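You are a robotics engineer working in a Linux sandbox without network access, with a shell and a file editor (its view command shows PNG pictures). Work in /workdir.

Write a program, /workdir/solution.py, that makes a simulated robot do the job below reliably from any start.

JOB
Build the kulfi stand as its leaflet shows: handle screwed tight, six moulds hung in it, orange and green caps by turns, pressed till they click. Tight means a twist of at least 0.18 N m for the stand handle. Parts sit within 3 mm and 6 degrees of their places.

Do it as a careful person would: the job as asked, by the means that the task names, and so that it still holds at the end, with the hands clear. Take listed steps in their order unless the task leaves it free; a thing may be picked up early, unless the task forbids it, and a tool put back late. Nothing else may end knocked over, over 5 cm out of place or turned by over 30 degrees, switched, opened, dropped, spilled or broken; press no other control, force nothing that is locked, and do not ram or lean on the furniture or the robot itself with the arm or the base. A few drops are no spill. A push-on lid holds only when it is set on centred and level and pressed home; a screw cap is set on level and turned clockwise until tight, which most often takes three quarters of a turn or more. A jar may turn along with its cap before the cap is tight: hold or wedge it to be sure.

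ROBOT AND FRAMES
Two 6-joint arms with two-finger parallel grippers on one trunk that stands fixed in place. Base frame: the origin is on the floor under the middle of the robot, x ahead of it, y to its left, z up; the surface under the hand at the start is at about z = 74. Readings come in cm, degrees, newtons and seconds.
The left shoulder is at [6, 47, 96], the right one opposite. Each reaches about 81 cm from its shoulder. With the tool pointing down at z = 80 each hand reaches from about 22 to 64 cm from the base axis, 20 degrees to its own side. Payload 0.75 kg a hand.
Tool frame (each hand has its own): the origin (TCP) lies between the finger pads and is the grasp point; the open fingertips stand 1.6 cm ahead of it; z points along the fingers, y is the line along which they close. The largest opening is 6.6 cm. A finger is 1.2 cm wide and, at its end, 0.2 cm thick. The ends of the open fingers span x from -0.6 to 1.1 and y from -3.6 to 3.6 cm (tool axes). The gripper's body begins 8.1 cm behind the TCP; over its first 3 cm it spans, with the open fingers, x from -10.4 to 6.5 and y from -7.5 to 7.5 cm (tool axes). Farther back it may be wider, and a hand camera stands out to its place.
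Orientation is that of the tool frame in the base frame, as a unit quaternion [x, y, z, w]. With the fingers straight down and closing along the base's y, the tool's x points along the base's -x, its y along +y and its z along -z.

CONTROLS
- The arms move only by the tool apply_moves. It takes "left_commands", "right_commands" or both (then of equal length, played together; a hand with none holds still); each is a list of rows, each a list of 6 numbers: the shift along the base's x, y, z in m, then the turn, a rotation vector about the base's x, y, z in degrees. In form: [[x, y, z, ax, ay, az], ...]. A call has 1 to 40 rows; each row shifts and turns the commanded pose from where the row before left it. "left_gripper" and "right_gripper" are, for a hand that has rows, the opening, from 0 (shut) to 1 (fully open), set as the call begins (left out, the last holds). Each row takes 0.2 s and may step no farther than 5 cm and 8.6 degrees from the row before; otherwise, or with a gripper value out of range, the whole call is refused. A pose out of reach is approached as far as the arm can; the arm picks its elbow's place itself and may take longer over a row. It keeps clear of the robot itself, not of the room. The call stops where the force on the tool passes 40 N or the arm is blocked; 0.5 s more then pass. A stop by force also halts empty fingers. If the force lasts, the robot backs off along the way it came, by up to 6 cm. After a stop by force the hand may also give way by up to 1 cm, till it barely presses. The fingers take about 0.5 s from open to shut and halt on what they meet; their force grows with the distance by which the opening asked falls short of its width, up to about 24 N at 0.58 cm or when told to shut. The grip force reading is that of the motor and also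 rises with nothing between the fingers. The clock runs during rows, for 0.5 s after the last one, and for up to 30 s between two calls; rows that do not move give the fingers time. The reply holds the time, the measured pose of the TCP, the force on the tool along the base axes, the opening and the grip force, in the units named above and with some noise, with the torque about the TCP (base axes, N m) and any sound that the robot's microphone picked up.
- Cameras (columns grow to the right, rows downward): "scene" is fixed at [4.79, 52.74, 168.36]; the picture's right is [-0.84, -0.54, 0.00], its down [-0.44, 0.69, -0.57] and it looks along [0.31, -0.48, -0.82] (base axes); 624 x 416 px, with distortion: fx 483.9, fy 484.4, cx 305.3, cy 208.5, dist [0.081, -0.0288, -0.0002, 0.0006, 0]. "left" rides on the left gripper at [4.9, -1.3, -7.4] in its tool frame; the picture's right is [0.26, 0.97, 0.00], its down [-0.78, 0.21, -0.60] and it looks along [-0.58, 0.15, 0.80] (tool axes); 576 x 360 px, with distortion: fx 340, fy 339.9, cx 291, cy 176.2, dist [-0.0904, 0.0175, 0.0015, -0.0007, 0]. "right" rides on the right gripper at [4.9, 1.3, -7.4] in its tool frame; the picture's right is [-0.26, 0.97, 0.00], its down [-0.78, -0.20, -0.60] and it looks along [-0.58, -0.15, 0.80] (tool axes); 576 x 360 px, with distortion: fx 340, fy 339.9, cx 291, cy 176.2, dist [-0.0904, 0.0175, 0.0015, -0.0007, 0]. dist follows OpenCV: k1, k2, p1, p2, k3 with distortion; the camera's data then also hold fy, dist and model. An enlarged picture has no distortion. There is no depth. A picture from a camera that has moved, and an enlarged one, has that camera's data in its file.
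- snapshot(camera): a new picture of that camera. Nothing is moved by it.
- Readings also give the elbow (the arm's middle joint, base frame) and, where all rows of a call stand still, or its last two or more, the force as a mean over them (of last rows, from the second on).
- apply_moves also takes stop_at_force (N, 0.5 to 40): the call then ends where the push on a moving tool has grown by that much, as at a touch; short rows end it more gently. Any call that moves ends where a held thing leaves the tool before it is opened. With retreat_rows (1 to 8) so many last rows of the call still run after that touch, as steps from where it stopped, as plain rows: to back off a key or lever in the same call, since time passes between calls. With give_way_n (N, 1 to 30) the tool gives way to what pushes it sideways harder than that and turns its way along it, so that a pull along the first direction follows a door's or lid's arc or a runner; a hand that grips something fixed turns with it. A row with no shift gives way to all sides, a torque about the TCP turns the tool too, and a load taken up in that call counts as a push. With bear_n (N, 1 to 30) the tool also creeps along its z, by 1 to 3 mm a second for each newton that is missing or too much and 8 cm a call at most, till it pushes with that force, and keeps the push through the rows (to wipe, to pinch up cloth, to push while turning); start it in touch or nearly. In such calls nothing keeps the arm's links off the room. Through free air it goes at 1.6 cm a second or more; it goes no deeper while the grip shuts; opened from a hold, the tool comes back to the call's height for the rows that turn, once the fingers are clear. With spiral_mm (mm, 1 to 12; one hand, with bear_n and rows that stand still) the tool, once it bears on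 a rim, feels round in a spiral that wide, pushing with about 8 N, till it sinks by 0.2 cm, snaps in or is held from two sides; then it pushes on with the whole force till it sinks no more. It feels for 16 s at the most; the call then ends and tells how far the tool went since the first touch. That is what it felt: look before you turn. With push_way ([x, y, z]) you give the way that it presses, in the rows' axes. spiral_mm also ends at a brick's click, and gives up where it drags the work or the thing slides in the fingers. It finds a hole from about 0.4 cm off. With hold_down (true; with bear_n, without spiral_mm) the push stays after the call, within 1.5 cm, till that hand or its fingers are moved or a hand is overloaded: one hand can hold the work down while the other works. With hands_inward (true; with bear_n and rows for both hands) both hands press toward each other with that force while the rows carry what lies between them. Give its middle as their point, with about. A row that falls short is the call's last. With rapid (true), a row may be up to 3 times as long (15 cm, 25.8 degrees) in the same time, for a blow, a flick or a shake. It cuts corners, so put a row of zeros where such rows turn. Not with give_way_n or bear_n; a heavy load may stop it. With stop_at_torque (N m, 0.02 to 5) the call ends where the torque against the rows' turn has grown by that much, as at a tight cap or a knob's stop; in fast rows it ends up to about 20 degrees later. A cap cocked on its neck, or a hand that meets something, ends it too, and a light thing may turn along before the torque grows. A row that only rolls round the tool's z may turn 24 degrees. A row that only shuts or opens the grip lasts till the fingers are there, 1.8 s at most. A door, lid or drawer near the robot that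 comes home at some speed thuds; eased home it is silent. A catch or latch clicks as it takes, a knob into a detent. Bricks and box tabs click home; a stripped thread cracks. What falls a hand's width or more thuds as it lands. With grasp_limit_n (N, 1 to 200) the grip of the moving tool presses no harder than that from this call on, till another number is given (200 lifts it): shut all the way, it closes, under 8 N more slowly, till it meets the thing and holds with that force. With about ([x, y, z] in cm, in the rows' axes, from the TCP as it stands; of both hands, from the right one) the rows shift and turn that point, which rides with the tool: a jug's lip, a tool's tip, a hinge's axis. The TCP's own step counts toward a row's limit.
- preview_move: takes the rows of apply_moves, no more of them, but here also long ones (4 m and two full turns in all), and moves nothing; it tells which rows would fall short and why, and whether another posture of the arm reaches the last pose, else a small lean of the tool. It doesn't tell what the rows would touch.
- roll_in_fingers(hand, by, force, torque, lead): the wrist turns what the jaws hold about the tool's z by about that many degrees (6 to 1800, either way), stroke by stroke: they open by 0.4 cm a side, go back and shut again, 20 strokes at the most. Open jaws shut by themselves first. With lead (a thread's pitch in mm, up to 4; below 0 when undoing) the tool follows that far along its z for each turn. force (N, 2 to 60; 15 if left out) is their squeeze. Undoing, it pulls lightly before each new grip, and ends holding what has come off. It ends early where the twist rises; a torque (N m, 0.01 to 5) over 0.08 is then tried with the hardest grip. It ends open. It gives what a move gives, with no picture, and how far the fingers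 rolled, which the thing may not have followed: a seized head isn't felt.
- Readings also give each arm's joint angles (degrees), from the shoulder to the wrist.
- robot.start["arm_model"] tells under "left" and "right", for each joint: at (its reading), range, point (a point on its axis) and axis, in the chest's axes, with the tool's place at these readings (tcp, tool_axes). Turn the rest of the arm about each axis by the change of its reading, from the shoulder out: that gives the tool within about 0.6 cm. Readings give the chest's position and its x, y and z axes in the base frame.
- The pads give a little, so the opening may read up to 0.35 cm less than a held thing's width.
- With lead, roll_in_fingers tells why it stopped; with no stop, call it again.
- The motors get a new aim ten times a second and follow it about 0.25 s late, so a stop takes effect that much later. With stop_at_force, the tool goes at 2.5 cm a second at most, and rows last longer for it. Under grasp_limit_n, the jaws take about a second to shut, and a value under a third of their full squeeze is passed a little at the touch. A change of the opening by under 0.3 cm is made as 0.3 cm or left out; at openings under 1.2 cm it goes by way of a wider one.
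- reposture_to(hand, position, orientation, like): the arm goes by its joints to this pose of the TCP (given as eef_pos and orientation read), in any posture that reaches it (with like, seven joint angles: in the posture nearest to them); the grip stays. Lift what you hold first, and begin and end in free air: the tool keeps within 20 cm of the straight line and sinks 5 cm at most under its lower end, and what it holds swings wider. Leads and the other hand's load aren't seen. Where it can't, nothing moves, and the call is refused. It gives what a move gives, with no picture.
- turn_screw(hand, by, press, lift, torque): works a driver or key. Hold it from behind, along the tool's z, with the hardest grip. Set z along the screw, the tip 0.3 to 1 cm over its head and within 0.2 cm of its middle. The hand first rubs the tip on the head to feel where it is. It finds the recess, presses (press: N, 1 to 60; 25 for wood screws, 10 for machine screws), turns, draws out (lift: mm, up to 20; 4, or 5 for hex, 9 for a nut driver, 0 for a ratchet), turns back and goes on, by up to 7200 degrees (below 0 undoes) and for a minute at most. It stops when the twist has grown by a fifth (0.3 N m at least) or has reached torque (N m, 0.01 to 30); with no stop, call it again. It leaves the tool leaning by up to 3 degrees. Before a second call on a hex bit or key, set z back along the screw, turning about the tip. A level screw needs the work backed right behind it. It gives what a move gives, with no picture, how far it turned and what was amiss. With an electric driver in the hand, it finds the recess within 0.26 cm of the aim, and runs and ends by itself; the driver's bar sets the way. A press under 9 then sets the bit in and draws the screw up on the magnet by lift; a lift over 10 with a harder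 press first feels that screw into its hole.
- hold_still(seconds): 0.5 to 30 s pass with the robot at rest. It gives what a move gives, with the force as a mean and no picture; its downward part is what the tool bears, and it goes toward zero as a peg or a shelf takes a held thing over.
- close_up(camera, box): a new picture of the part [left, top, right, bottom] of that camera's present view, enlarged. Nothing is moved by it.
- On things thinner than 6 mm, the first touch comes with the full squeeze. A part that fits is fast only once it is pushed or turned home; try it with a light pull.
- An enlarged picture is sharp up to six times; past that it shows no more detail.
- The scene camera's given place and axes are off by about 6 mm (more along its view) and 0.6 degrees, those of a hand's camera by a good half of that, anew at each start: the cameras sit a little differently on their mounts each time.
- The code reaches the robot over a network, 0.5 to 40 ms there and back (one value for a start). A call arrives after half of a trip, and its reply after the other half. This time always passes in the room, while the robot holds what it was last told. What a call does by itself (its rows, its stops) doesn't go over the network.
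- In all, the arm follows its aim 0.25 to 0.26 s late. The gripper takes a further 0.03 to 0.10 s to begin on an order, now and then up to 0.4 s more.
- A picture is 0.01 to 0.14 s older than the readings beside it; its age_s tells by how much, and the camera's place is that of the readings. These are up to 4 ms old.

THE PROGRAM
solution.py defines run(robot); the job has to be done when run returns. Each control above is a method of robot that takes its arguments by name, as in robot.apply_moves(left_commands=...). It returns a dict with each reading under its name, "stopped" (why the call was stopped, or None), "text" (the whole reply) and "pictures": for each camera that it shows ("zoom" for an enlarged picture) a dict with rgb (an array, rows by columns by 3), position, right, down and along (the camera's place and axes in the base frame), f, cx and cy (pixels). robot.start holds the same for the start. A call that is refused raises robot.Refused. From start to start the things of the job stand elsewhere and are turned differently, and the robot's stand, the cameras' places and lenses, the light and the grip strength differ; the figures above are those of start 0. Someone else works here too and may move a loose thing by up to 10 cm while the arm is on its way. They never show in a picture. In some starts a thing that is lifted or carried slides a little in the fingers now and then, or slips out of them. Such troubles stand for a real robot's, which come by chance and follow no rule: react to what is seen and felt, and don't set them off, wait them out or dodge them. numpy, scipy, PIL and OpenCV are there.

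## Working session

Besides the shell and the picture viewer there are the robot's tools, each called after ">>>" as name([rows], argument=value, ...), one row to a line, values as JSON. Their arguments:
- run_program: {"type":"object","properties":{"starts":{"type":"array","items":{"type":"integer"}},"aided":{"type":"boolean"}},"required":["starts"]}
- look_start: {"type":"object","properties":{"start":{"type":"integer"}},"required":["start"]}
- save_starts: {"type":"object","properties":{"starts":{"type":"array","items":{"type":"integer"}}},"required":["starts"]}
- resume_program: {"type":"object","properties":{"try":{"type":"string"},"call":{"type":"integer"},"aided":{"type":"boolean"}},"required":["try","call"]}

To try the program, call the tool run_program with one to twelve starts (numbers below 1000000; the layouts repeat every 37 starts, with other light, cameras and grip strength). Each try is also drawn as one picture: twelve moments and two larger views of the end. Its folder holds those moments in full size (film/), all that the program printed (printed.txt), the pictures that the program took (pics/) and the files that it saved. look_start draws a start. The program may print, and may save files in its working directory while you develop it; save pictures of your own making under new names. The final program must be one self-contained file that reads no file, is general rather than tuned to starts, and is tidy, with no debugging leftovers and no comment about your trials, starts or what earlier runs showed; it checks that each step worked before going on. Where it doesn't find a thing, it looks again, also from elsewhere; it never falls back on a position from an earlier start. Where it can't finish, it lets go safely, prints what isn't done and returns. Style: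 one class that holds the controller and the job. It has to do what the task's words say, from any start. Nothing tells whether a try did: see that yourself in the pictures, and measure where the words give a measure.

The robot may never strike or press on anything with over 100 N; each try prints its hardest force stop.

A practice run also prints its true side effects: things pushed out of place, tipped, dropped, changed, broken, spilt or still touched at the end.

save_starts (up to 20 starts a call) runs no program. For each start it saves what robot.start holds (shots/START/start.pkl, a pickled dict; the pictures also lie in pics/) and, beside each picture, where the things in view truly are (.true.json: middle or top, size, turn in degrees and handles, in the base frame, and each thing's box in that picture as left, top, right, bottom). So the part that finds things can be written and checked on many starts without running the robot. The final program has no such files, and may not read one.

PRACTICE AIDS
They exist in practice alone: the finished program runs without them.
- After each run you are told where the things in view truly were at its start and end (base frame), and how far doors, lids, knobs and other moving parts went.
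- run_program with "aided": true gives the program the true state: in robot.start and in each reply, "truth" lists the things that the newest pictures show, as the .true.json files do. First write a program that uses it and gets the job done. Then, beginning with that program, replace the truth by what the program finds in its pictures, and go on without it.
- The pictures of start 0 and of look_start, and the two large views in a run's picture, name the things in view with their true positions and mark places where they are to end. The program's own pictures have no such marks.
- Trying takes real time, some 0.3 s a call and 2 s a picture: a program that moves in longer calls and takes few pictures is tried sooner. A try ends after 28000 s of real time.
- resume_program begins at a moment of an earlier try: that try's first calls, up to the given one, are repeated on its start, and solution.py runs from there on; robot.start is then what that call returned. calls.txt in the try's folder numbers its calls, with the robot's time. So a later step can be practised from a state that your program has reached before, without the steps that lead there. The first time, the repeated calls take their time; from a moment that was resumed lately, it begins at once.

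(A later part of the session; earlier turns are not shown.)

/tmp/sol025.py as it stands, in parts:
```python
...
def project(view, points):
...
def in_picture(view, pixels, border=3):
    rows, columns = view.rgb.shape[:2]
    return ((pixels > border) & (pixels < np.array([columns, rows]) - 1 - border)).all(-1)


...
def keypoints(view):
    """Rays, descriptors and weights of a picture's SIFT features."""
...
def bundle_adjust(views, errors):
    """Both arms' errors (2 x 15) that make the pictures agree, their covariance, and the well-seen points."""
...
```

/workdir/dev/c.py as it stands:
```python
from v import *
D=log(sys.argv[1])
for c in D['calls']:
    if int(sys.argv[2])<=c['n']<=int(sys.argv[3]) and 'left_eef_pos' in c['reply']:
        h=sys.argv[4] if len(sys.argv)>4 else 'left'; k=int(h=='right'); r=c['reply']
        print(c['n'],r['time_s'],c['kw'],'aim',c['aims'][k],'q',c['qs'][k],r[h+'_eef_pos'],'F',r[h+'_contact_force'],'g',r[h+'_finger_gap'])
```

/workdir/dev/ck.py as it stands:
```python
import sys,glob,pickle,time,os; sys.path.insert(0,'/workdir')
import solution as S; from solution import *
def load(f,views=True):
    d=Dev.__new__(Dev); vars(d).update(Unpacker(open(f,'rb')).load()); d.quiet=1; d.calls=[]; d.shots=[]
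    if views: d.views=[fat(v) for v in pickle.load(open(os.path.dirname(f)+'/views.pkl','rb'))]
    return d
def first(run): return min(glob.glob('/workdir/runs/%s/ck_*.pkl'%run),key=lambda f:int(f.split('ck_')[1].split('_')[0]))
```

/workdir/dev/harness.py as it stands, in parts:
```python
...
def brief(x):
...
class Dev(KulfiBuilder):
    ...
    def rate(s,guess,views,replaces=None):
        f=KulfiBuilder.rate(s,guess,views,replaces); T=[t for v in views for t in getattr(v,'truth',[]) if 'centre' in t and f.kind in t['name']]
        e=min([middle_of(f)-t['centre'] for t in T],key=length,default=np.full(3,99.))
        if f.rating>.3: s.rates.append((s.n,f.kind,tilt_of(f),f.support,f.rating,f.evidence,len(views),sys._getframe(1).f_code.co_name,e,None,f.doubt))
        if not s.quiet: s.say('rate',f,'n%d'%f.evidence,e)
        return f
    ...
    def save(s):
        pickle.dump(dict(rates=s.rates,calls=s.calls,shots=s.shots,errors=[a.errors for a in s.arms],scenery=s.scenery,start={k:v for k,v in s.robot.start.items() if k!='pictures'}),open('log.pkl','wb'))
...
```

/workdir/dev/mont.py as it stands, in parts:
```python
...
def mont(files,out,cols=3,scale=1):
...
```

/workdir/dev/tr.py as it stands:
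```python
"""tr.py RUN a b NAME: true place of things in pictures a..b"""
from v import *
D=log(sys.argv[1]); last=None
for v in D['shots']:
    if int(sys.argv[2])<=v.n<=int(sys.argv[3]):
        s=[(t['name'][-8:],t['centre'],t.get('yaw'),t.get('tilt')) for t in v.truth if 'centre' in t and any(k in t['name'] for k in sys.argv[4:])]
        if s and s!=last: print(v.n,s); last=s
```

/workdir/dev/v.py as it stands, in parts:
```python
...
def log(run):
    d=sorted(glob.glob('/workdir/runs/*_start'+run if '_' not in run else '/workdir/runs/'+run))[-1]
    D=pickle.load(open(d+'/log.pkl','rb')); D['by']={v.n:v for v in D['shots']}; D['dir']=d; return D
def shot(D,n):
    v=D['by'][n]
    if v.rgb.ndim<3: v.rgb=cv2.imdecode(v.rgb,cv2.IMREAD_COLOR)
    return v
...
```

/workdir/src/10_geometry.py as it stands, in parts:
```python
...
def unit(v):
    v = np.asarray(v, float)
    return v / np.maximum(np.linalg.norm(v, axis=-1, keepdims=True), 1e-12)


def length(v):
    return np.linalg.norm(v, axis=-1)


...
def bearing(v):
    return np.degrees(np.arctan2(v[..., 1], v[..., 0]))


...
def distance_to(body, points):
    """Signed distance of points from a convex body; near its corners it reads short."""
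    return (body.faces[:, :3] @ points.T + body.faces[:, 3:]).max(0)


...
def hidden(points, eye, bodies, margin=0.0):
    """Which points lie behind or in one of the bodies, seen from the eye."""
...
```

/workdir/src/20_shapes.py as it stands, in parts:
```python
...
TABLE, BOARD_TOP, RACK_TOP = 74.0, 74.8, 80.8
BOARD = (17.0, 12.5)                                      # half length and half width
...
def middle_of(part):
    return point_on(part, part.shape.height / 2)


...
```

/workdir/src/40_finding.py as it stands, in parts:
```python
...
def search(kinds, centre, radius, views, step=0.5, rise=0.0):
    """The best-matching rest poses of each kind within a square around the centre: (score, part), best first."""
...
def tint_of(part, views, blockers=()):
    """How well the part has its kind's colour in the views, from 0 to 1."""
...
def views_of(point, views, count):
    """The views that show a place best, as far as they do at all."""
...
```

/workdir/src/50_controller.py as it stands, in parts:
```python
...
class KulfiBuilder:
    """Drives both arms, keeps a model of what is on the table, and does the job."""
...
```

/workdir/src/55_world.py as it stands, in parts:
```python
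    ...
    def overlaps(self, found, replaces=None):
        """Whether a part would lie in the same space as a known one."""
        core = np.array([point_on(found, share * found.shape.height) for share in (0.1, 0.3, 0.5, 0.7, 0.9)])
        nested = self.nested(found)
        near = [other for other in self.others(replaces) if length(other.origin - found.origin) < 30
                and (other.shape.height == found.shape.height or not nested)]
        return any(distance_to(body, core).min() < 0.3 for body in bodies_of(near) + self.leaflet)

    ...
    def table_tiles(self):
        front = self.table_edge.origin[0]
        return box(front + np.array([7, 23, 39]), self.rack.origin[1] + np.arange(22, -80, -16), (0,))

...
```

```bash
cd /workdir/dev && python3 tr.py 028_start6 660 760 'kulfi mould' foot | cut -c1-420 | head -4; python3 tr.py 028_start6 690 760 'orange cap' | cut -c1-120; python3 v.py 028_start6 696 699 738 741 742r 745r; python3 c.py 028_start6 700 712 right | sed 's/{}//' | cut -c1-200
```

```text
669 [('and foot', [33.4, -1.2, 79.1], -173.0, 0), ('fi mould', [31.4, -7.1, 80.1], -66.0, 0), ('fi mould', [27.3, -2.6, 80.1], 79.0, 0), ('fi mould', [29.4, 3.4, 80.1], 55.0, 0), ('fi mould', [37.6, -5.8, 80.1], -108.0, 0), ('fi mould', [35.4, 4.6, 80.1], -38.0, 0), ('fi mould', [39.5, 0.0, 80.1], -57.0, 0)]
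738 [('and foot', [33.4, -1.2, 79.1], -173.0, 0), ('fi mould', [31.4, -7.1, 80.1], -66.0, 0), ('fi mould', [27.3, -2.6, 80.1], 79.0, 0), ('fi mould', [29.4, 3.4, 80.1], 56.0, 0), ('fi mould', [37.6, -5.8, 80.1], -108.0, 0), ('fi mould', [35.3, 4.7, 80.2], -39.0, 2), ('fi mould', [39.5, 0.0, 80.1], -57.0, 0)]
741 [('and foot', [33.4, -1.2, 79.1], -173.0, 0), ('fi mould', [31.4, -7.1, 80.1], -66.0, 0), ('fi mould', [27.3, -2.6, 80.1], 79.0, 0), ('fi mould', [29.4, 3.4, 80.1], 56.0, 0), ('fi mould', [37.6, -5.8, 80.1], -108.0, 0), ('fi mould', [35.3, 4.7, 80.1], -39.0, 2), ('fi mould', [39.5, 0.0, 80.1], -57.0, 0)]
745 [('and foot', [33.4, -1.2, 79.1], -173.0, 0), ('fi mould', [31.4, -7.1, 80.1], -66.0, 0), ('fi mould', [27.3, -2.6, 80.1], 79.0, 0), ('fi mould', [29.4, 3.4, 80.1], 56.0, 0), ('fi mould', [37.6, -5.8, 80.1], -108.0, 0), ('fi mould', [35.3, 4.8, 80.1], -39.0, 0), ('fi mould', [39.5, 0.0, 80.1], -57.0, 0)]
693 [('ange cap', [29.6, -17.8, 75.4], 169.0, 14), ('ange cap', [28.0, -30.7, 75.5], 19.0, 17), ('ange cap', [35.3, 4.7,
738 [('ange cap', [29.6, -17.8, 75.4], 169.0, 14), ('ange cap', [28.0, -30.7, 75.5], 19.0, 17), ('ange cap', [35.5, 5.0,
745 [('ange cap', [29.6, -17.8, 75.4], 169.0, 14), ('ange cap', [28.0, -30.7, 75.5], 19.0, 17), ('ange cap', [35.1, 4.3,
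757 [('ange cap', [29.6, -17.8, 75.4], 169.0, 14), ('ange cap', [28.0, -30.7, 75.5], 19.0, 17), ('ange cap', [40.1, -38.
701 815.7  aim [62.31 56.03 29.98 -4.6  88.11 14.17] q [62.17 56.89 35.47 -4.39 83.2  14.42] [35.32, 5.29, 86.24] F [1.0, 2.8, 1.1] g 4.71
703 816.6  aim [62.06 56.48 35.22 -4.11 83.24 14.  ] q [62.07 56.87 34.56 -4.21 84.14 14.23] [35.37, 5.27, 86.73] F [3.5, 6.3, -2.1] g 4.71
705 817.5  aim [61.81 53.87 34.29 -4.09 83.85 13.84] q [61.82 56.65 34.82 -4.48 83.72 14.03] [35.71, 5.18, 86.84] F [1.5, 4.0, -0.9] g 4.71
707 818.4  aim [61.66 53.64 35.12 -4.49 83.28 13.89] q [61.79 56.16 36.37 -4.24 82.62 14.31] [35.62, 5.11, 86.52] F [6.0, 10.2, -0.2] g 4.71
709 820.1  aim [61.79 53.64 35.57 -4.22 83.13 14.36] q [61.95 57.2  36.35 -4.51 81.51 14.68] [35.65, 5.34, 85.48] F [-5.0, -10.4, 3.5] g 4.71
711 821.2  aim [62.11 56.64 37.12 -4.52 80.84 14.59] q [61.91 57.47 35.8  -4.47 81.62 14.52] [35.73, 5.43, 85.5] F [-0.3, -1.6, 14.3] g 4.71
```

View /workdir/tmp/a.png

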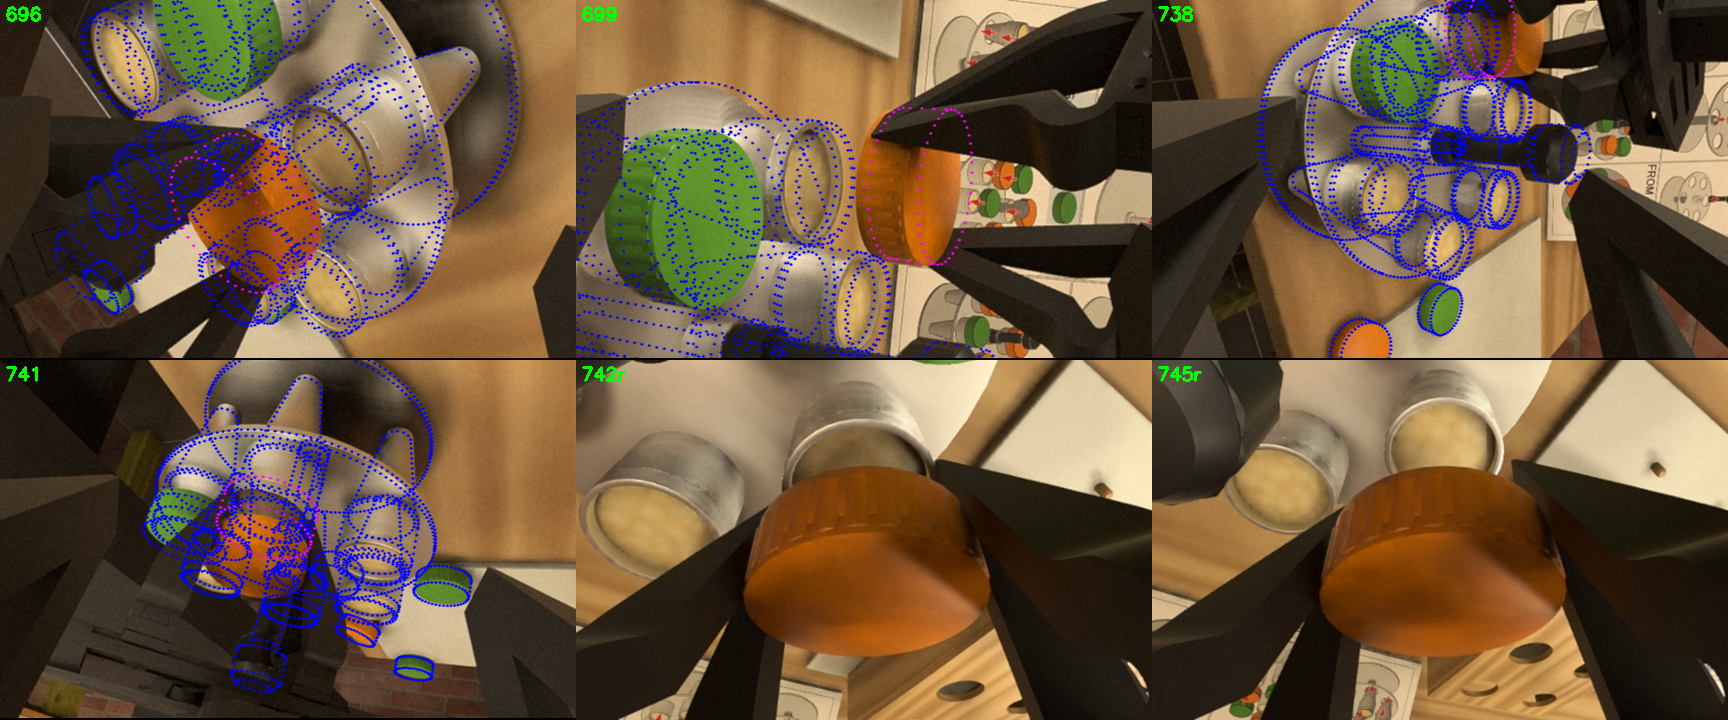

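```bash
cd /workdir && cat > dev/t23.py <<'EOF'
import re,glob,sys
for f in sorted(glob.glob('/workdir/runs/%s_start*/printed.txt'%sys.argv[1])):
    cur=[]; last=None; out=[]
    for l in open(f):
        m=re.search(r'lower \[(.*?)\] +([\d.]*) = (\S+) F \[(.*?)\]',l)
        if m:
            p=list(map(float,m[1].split())); F=float(m[4].split()[2])
            if m[2]: 
                if not cur: cur.append('in%.2f d%.2f:'%(last[1],((p[0]-last[0][0])**2+(p[1]-last[0][1])**2)**.5))
                cur.append('%.2f/%.0f'%(float(m[3]),F))
            else: last=(p,float(m[3]))
        if 'press_home =' in l: print(f.split('/')[3][4:],l.split()[0],' '.join(cur[:9]),l.split()[-1][0]); cur=[]
EOF
python3 dev/t23.py 028
```

```text
start0 [730 in0.05 d0.04: 0.41/13 0.41/13 0.42/14 0.28/18 T
start0 [783 in0.06 d0.06: 0.44/7 0.41/12 0.40/14 0.31/14 T
start0 [839 in0.02 d0.03: 0.40/6 0.36/15 0.36/16 0.36/18 0.28/18 T
start0 [889 in0.10 d0.01: 0.51/7 0.41/14 T
start0 [931 in0.12 d0.08: 0.37/10 T
start0 [990 in0.20 d0.11: 0.60/7 0.56/15 0.49/15 T
start2 [838 in0.09 d0.11: 0.47/9 0.46/11 0.45/13 0.45/18 0.35/20 T
start2 [895 in0.18 d0.00: 0.49/13 0.48/12 0.47/13 0.47/16 0.47/18 0.38/22 T
start2 [952 in0.01 d0.03: 0.38/15 0.39/8 0.37/11 0.36/14 0.34/17 0.27/20 T
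start2 [1054 in0.06 d0.05: 0.48/4 0.43/12 0.47/6 0.45/8 0.45/8 0.43/11 0.42/15 0.42/17 T
start2 [1131 in0.60 d0.11: 0.74/6 0.73/12 0.72/16 0.71/20 0.70/22 0.69/26 0.65/31 0.60/28 F
start2 [1163 in0.16 d0.10: 0.53/5 0.51/11 0.50/13 0.48/15 0.38/18 T
start2 [1219 in0.11 d0.06: 0.45/11 0.45/11 0.43/13 0.35/21 T
start3 [610 in0.15 d0.16: 0.50/8 0.51/11 0.41/15 T
start3 [674 in0.10 d0.04: 0.41/2 0.37/13 0.37/10 0.37/12 0.35/16 0.26/25 T
start3 [769 in0.05 d0.12: 0.42/5 0.39/12 0.31/10 T
start3 [820 in0.12 d0.00: 0.39/10 0.37/14 0.37/14 0.24/18 T
start3 [866 in0.41 d0.03: 0.48/6 0.35/14 T
start3 [922 in0.18 d0.04: 0.55/11 0.54/15 0.52/15 0.31/16 T
start5 [771 in0.10 d0.14: 0.42/14 0.41/15 0.41/14 0.30/20 T
start5 [815 in0.13 d0.10: 0.52/8 0.49/17 0.36/20 T
start5 [857 in-0.10 d0.16: 0.25/12 0.17/10 T
start5 [907 in0.21 d0.13: 0.49/9 T
start5 [952  T
start5 [999 in0.16 d0.04: 0.53/11 0.51/11 0.49/16 0.36/21 T
start6 [663 in0.24 d0.08: 0.38/4 0.29/12 0.29/13 0.29/14 0.29/17 0.19/19 T
start6 [735 in0.38 d0.23: 0.80/14 0.81/11 0.77/20 0.77/20 0.76/19 0.18/23 0.17/21 -1.77/15 F
start6 [862 in0.38 d0.25: 0.78/2 0.77/9 0.75/19 0.76/17 0.75/23 0.55/23 0.24/22 -1.79/19 F
```

```bash
cd /workdir/dev && python3 tr.py 028_start6 1 1300 'cap board' | cut -c1-120 | head; python3 c.py 028_start6 768 792 right | sed 's/{}//; s/aim \[[^]]*\]//' | cut -c1-200; python3 tr.py 028_start6 1 800 'green cap' | grep -o '^[0-9]*\|\[3[0-3].[0-9], -4[^)]*' | paste -s | grep -o '[0-9]*	\[[^	]*' | awk '{k=$2$3$4$5$6; if(k!=l)print; l=k}'; python3 v.py 028_start6 770 773 784r 788r
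```

```text
769 887.6   q [ 11.42   1.14 135.82  -3.71  43.02  -2.32] [32.74, -42.5, 83.97] F [4.3, 0.8, -1.6] g 6.42
772 889.1   q [ 15.14   4.45 141.36  -8.01  29.94   5.13] [32.17, -41.36, 80.74] F [1.3, -0.1, 2.2] g 6.42
775 890.6   q [ 17.22   5.92 149.71 -30.63  11.12  29.34] [31.91, -41.03, 78.65] F [0.4, 0.2, 1.5] g 6.42
777 892.4 {'stop_at_force': 22}  q [ 16.87  11.56 148.7  -49.88   6.42  48.12] [32.7, -40.69, 76.76] F [-9.7, -2.1, 15.7] g 6.4
779 893.3   q [ 16.66  11.56 148.71 -47.84   6.31  47.21] [32.66, -40.72, 76.74] F [3.2, -0.7, 11.6] g 6.4
780 894.9 {'right_gripper': 0.0}  q [ 16.81  11.69 148.78 -50.59   6.41  50.18] [32.62, -40.76, 76.68] F [3.8, 2.2, 12.1] g 4.53
782 896.5   q [ 16.79   9.1  148.82 -35.77   8.76  35.19] [32.45, -40.88, 77.63] F [-1.8, 0.6, 0.2] g 0.86
783 897.6 {'right_gripper': 0.0}  q [ 16.78   9.1  148.81 -35.66   8.78  35.1 ] [32.45, -40.88, 77.63] F [-1.4, -0.6, -0.7] g 0.86
786 901.6   q [29.83 30.99 95.22 -4.59 43.29 -1.83] [48.59, -23.84, 81.28] F [-5.5, -2.7, -0.2] g 0.86
787 902.3 {'hand': 'right', 'position': [np.float64(48.79138349387985), np.float64(-23.435663743886867), np.float64(81.59870356833244)], 'like': [np.float64(29.969153882287284), np.float64(31.08840624
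790 903.4   q [29.85 33.22 96.62 -4.58 39.12 -1.85] [48.43, -23.81, 78.99] F [1.3, 0.7, 1.2] g 0.86
792 905.5   q [29.99 35.28 96.93 -4.1  36.64 -2.19] [48.29, -23.58, 77.27] F [-0.9, 0.8, 7.6] g 0.86
7	[32.4, -42.3, 75.6], -105.0, 0
767	[32.4, -41.8, 75.5], -107.0, 19
784	[31.9, -41.3, 77.6], 167.0, 96
```

View /workdir/tmp/a.png

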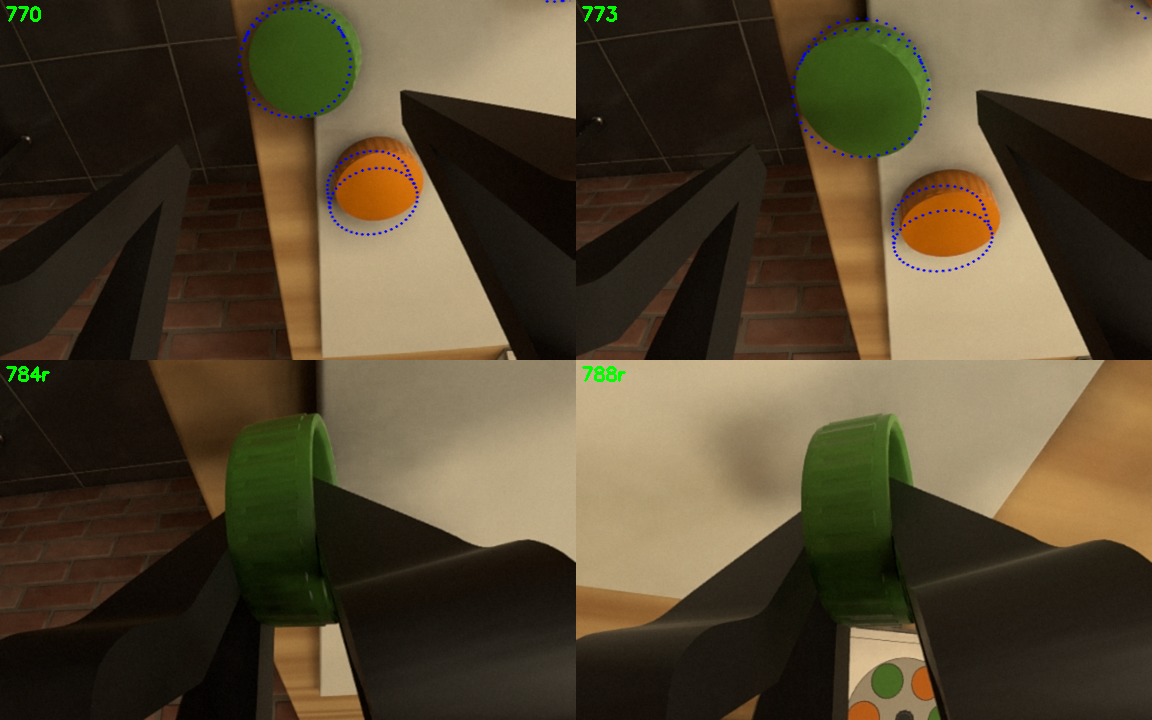

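```bash
cd /workdir && ./q 028 4 98 135 "xx" | cut -c1-130 | head -24; echo ...; grep -v '^$' runs/028_start4/printed.txt | grep '> thread\|> screw\|> place\|> hang\|search_for' | awk '{k=$3$4$5; if(k!=l)print; l=k}' | cut -c1-100; cd dev;  python3 - <<'EOF'
from ck import *
d=load(first('028_start4')); print([(brief(p),p.place) for p in d.parts if p.kind=='mould']); print(d.rack.origin,bearing(d.rack.frame[:,0]))
EOF
```

```text
[98 94s] take_stock = None
[98 94s] stock mould:doubtful
[104 134s] look_at = [pic101, pic104]
[104 134s] rate mould[64.54 51.06 77.08] t123.5 s0.18 r0.00 d0.05 n474 [-6.76 17.26 1.38]
[104 134s] confirm = None
[116 152s] look_at = [pic107, pic110 ..4]
[116 152s] candidates = [mould[62.52 30.15 79.91] t1.1 s0.46 r0.97 d0.30, mould[64.57 65.82 75.4] t78.2 s0.33 r0.76 d0.14 ..80]
[122 164s] look_at = [pic119, pic122]
[122 164s] rate mould[62.69 30.06 79.9] t1.2 s0.10 r0.23 d0.04 n499 [8.09 0.56 0.4]
[122 164s] confirm = None
[128 173s] look_at = [pic125, pic128]
[128 173s] rate mould[65.04 65.68 75.63] t76.5 s0.14 r0.33 d0.06 n504 [-6.26 31.88 -0.07]
[128 173s] confirm = None
[128 173s] search_for = False
...
[128 173s] search_for = False
[340 471s] > place_foot
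[393 545s]  search_for = True
[422 583s] > thread sleeve
[483 656s] > thread disc
[532 717s] > thread handle
[596 793s] > screw_handle
[665 868s] > hang_mould
[685 900s]   search_for = False
[('mould[46.84 21.6  79.74] t1.3', 'loose'), ('mould[50.38 35.85 79.35] t0.9', 'loose'), ('mould[54.84 21.86 79.81] t0.3', 'loose'), ('mould[54.66 29.87 79.77] t0.6', 'loose'), ('mould[60.85 15.26 79.4 ] t0.6', 'loose'), ('mould[ 51.58 -37.48  76.62] t94.9', 'lost')]
[50.2  25.76 74.8 ] 1.583586798668288
```

>>> look_start(start=4)

```text
time_s: 0.0
left_eef_pos: [36.39, 20.69, 103.09]
left_orientation: [0.0, 1.0, 0.004, -0.004]
left_contact_force: [-0.1, -0.5, -0.5]
left_ft_torque: [0.05, 0.05, -0.02]
left_finger_gap: 6.6
left_gripper_force: 0.0
left_joint angles: [40.9, 8.8, 0.0, 84.4, 0.0, 87.5, 40.8]
left_elbow: [13.9, 40.2, 124.7]
right_eef_pos: [33.25, -12.12, 105.14]
right_orientation: [-0.001, 1.0, -0.006, -0.004]
right_contact_force: [-0.1, -1.4, 0.3]
right_ft_torque: [0.01, 0.0, 0.0]
right_finger_gap: 6.6
right_gripper_force: 0.1
right_joint angles: [52.0, 17.4, 0.0, 68.3, 0.0, 95.2, 51.9]
right_elbow: [15.01, -35.5, 122.81]
chest position: [-0.01, -0.02, 96.0]
chest axes: [[1.0, 0.0, 0.0], [0.0, 1.0, 0.0], [0.0, 0.0, 1.0]]
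pictures: runs/029_start4/pics/000_scene.png, runs/029_start4/pics/000_right.png, runs/029_start4/pics/000_left.png
```

```bash
cd /workdir/dev && python3 - <<'EOF'
from v import *
D=log('028_start4'); p=np.array([71.3,34.1,75.9]); ims=[]
for v in [shot(D,v.n) for v in D['shots'] if v.n<340]:
    c=project(v,p)
    if in_picture(v,c,10) and not hidden(p[None],v.eye,v.robot)[0] and (p-v.eye)@v.frame[:,2]>3:
        x,y=int(c[0]),int(c[1]); im=cv2.copyMakeBorder(v.rgb,60,60,60,60,0)[y+10:y+110,x:x+120,::-1]; im=cv2.resize(im,(300,250),interpolation=cv2.INTER_CUBIC); cv2.putText(im,'%d %s'%(v.n,v.eye.round().astype(int)),(5,20),0,.5,(0,255,0),2); ims.append(im)
print(len(ims)); mont(ims[:20],'/workdir/tmp/a.png',5)
EOF
```

```text
23
```

View /workdir/tmp/a.png

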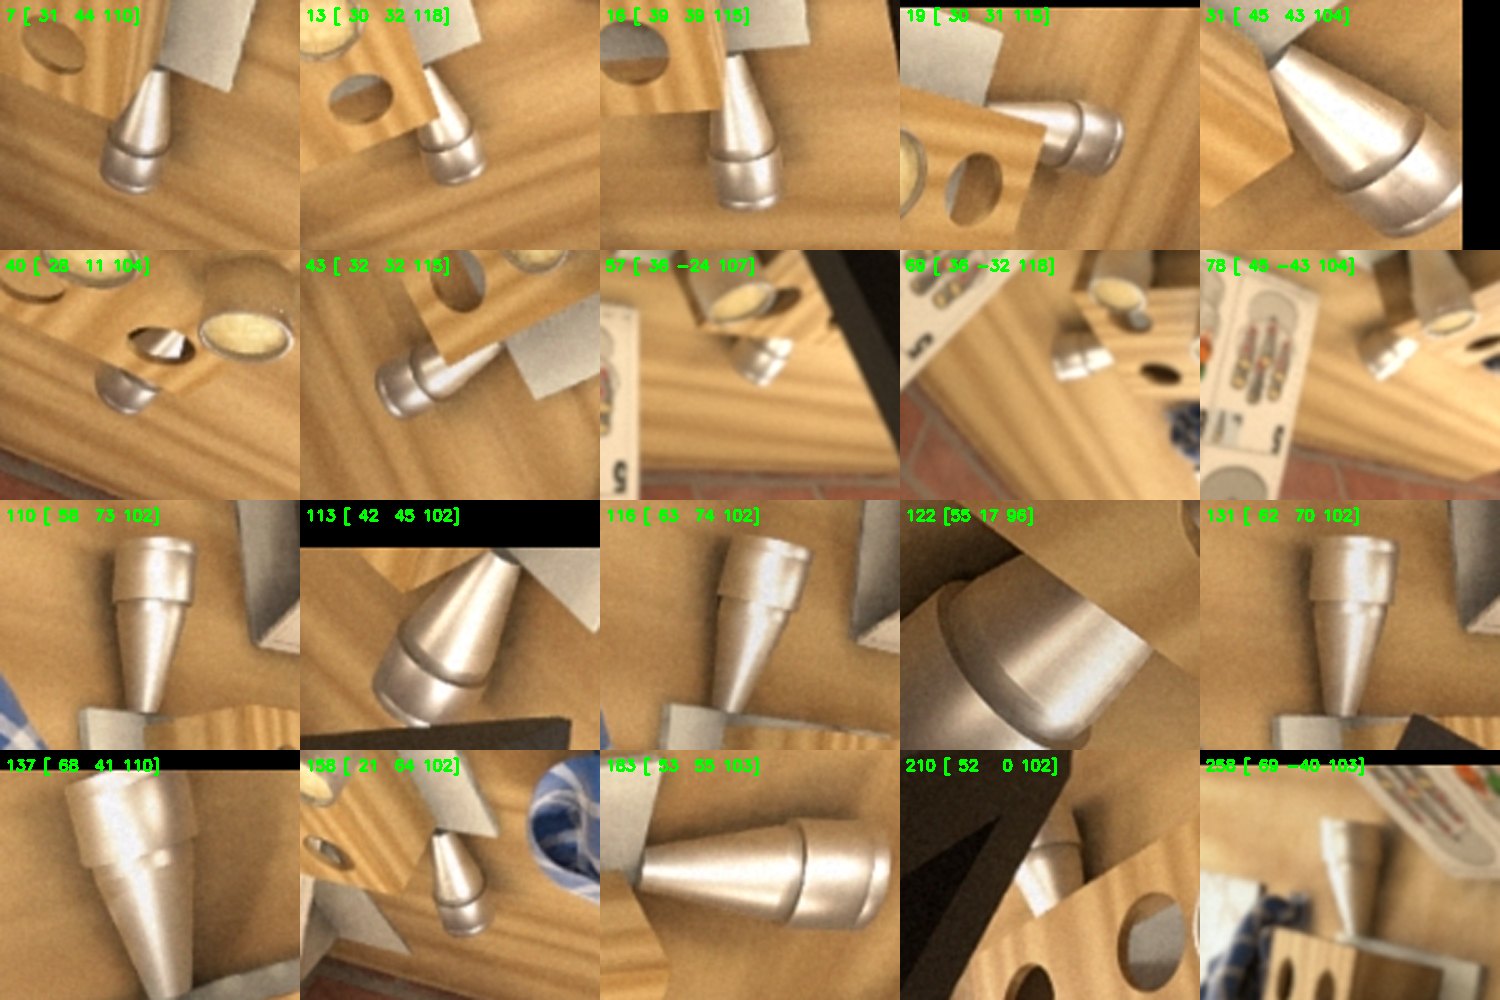

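```bash
cd /workdir/dev && python3 - <<'EOF'
from ck import *
d=load(first('028_start4')); p=np.array([71.3,34.1,75.9]); print(d.table_edge.origin,d.table_tiles()[::7])
V=views_of(p,d.views,6); G=search(['mould'],p,8,V)
print([('%.2f'%s,brief(g)) for s,g in G[:4]])
for s,g in G[:3]:
    V=views_of(middle_of(g),d.views,8); f=KulfiBuilder.rate(d,g,V); print(brief(f),d.overlaps(g),d.overlaps(f),tint_of(f,V),f.evidence,distance_to(d.leaflet[0],middle_of(f)[None]))
print(d.leaflet[0].corners)
EOF
```

```text
[29.67 -5.28 74.  ] [[36.67 47.76  0.  ]
 [52.67 47.76  0.  ]
 [68.67 47.76  0.  ]]
[('0.23', 'mould[71.3 34.6 76. ] t82.0'), ('0.23', 'mould[74.8 34.6 76. ] t82.0'), ('0.19', 'mould[63.3 36.1 76. ] t82.0'), ('0.17', 'mould[67.8 35.1 76. ] t82.0')]
mould[70.97 33.77 76.31] t74.9 s0.41 r0.00 d0.11 True True 0.7437352538108826 311 [1.69]
mould[74.6  34.18 76.28] t93.0 s0.30 r0.00 d0.15 True True 0.8087506294250488 159 [-1.21]
mould[63.2  36.02 75.45] t90.4 s0.14 r0.00 d0.12 False False 0.9261927008628845 518 [7.84]
[[ 86.22 -19.87  93.59]
 [ 93.13 -19.45  89.57]
 [ 82.84  35.89  93.59]
 [ 89.75  36.31  89.57]
 [ 74.87 -20.55  74.  ]
 [ 81.78 -20.14  69.98]
 [ 71.49  35.2   74.  ]
 [ 78.4   35.62  69.98]]
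```

```bash
cd /workdir/dev && cat > t24.py <<'EOF'
from ck import *
for run in sys.argv[1:]:
    d=load(first(run)); f='/workdir/tmp/%s.pts.npy'%run
    if not os.path.exists(f):
        for v in d.views: v.features=keypoints(v)
        E=np.array([a.errors for a in d.arms]); e,_,P=bundle_adjust(d.views,E.copy()); P+=(E-e)[:,6:9].mean(0); np.save(f,P)
    points=np.load(f)
    points = points[((points > [15, -200, TABLE + 1.2]) & (points < [110, 200, 112])).all(1)]
    points = points[(length(points[:, None] - points) < 4).sum(1) >= 4]
    behind = points[points[:, 0] > min(d.rack.origin[0], d.cap_board.origin[0]) + BOARD[0]]
    corners = behind[np.random.default_rng(0).integers(len(behind), size=(3, 400))]
    normals = unit(np.cross(corners[1] - corners[0], corners[2] - corners[0]))
    on = (abs(behind @ normals.T - (corners[0] * normals).sum(1)) < 0.5) & (abs(normals[:, 0]) > 0.5)
    sheet = behind[on[:, on.sum(0).argmax()]]; y=np.sort(sheet[:,1]); mid=(d.rack.origin+d.cap_board.origin)/2
    print(run,len(behind),len(sheet),y[:4].round(),y[-6:].round(),'z',np.sort(sheet[:,2])[[0,-1]].round(),'mid',mid[:2].round(),'foot x',(d.leaflet[0].corners[np.abs(d.leaflet[0].corners[:,2]-74)<.01][:,0]-mid[0]).round(),'edge',round(d.table_edge.origin[0]-mid[0]))
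EOF
python3 t24.py 028_start{0,2,3,4,5,6} 025_start{1,27}
```

```text
028_start0 361 334 [-20. -19. -18. -18.] [21. 21. 21. 21. 21. 23.] z [75. 98.] mid [47. -2.] foot x [22. 25.] edge -22
028_start2 302 288 [-14. -13. -12. -10.] [29. 29. 29. 29. 29. 29.] z [75. 95.] mid [52.  2.] foot x [25. 24.] edge -22
028_start3 178 173 [-12. -11. -11.  -9.] [27. 27. 27. 27. 28. 28.] z [76. 94.] mid [55.  2.] foot x [24. 24.] edge -21
028_start4 275 269 [-20. -20. -19. -19.] [20. 20. 34. 35. 35. 35.] z [75. 92.] mid [50. -2.] foot x [25. 21.] edge -20
028_start5 197 196 [-15. -15. -15. -15.] [24. 24. 24. 24. 24. 25.] z [75. 87.] mid [49. -2.] foot x [25. 25.] edge -20
028_start6 409 404 [-22. -21. -21. -21.] [18. 18. 19. 19. 19. 21.] z [76. 96.] mid [45. -1.] foot x [19. 21.] edge -21
025_start1 419 415 [-34. -34. -34. -33.] [5. 5. 5. 5. 6. 8.] z [75. 98.] mid [42. -7.] foot x [21. 26.] edge -22
025_start27 218 199 [-6. -6. -5. -5.] [31. 32. 32. 32. 32. 33.] z [75. 93.] mid [50.  8.] foot x [25. 26.] edge -20
```

```bash
cd /workdir && wc -l src/*.py && ls dev tmp | head -100
```

```text
   233 src/10_geometry.py
   226 src/20_shapes.py
   131 src/30_pictures.py
   237 src/40_finding.py
   250 src/50_controller.py
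   109 src/55_world.py
   244 src/60_planning.py
   322 src/65_handling.py
   340 src/70_job.py
     3 src/90_run.py
  2095 total
dev:
a0.py
a1.py
a10.py
a2.py
a3.py
a4.py
a5.py
a6.py
a7.py
a8.py
a9.py
ba0.py
build.py
c.py
ck.py
e1.py
e2.py
e3.py
e4.py
e5.py
ed.py
full.py
harness.py
kin0.py
lint.py
mont.py
off.py
show.py
sim0.py
t0.py
t1.py
t10.py
t11.py
t12.py
t13.py
t14.py
t15.py
t16.py
t17.py
t18.py
t19.py
t2.py
t20.py
t21.py
t22.py
t23.py
t24.py
t3.py
t4.py
t5.py
t6.py
t7.py
t8.py
t9.py
tr.py
v.py
vis0.py
x1.py
x2.py
x3.py
x4.py
x5.py
x6.py
x7.py
x8.py
x9.py
xbase.py

tmp:
010_start0.cal
010_start0.parts
010_start1.cal
010_start1.parts
010_start19.cal
010_start19.parts
010_start27.cal
010_start27.parts
010_start35.cal
010_start35.parts
010_start6.cal
010_start6.parts
025_start1.pts.npy
025_start27.pts.npy
028_start0.pts.npy
028_start2.pts.npy
028_start3.pts.npy
028_start4.pts.npy
028_start5.pts.npy
028_start6.pts.npy
a.png
cal6.pkl
cal8.pkl
mem.txt
```

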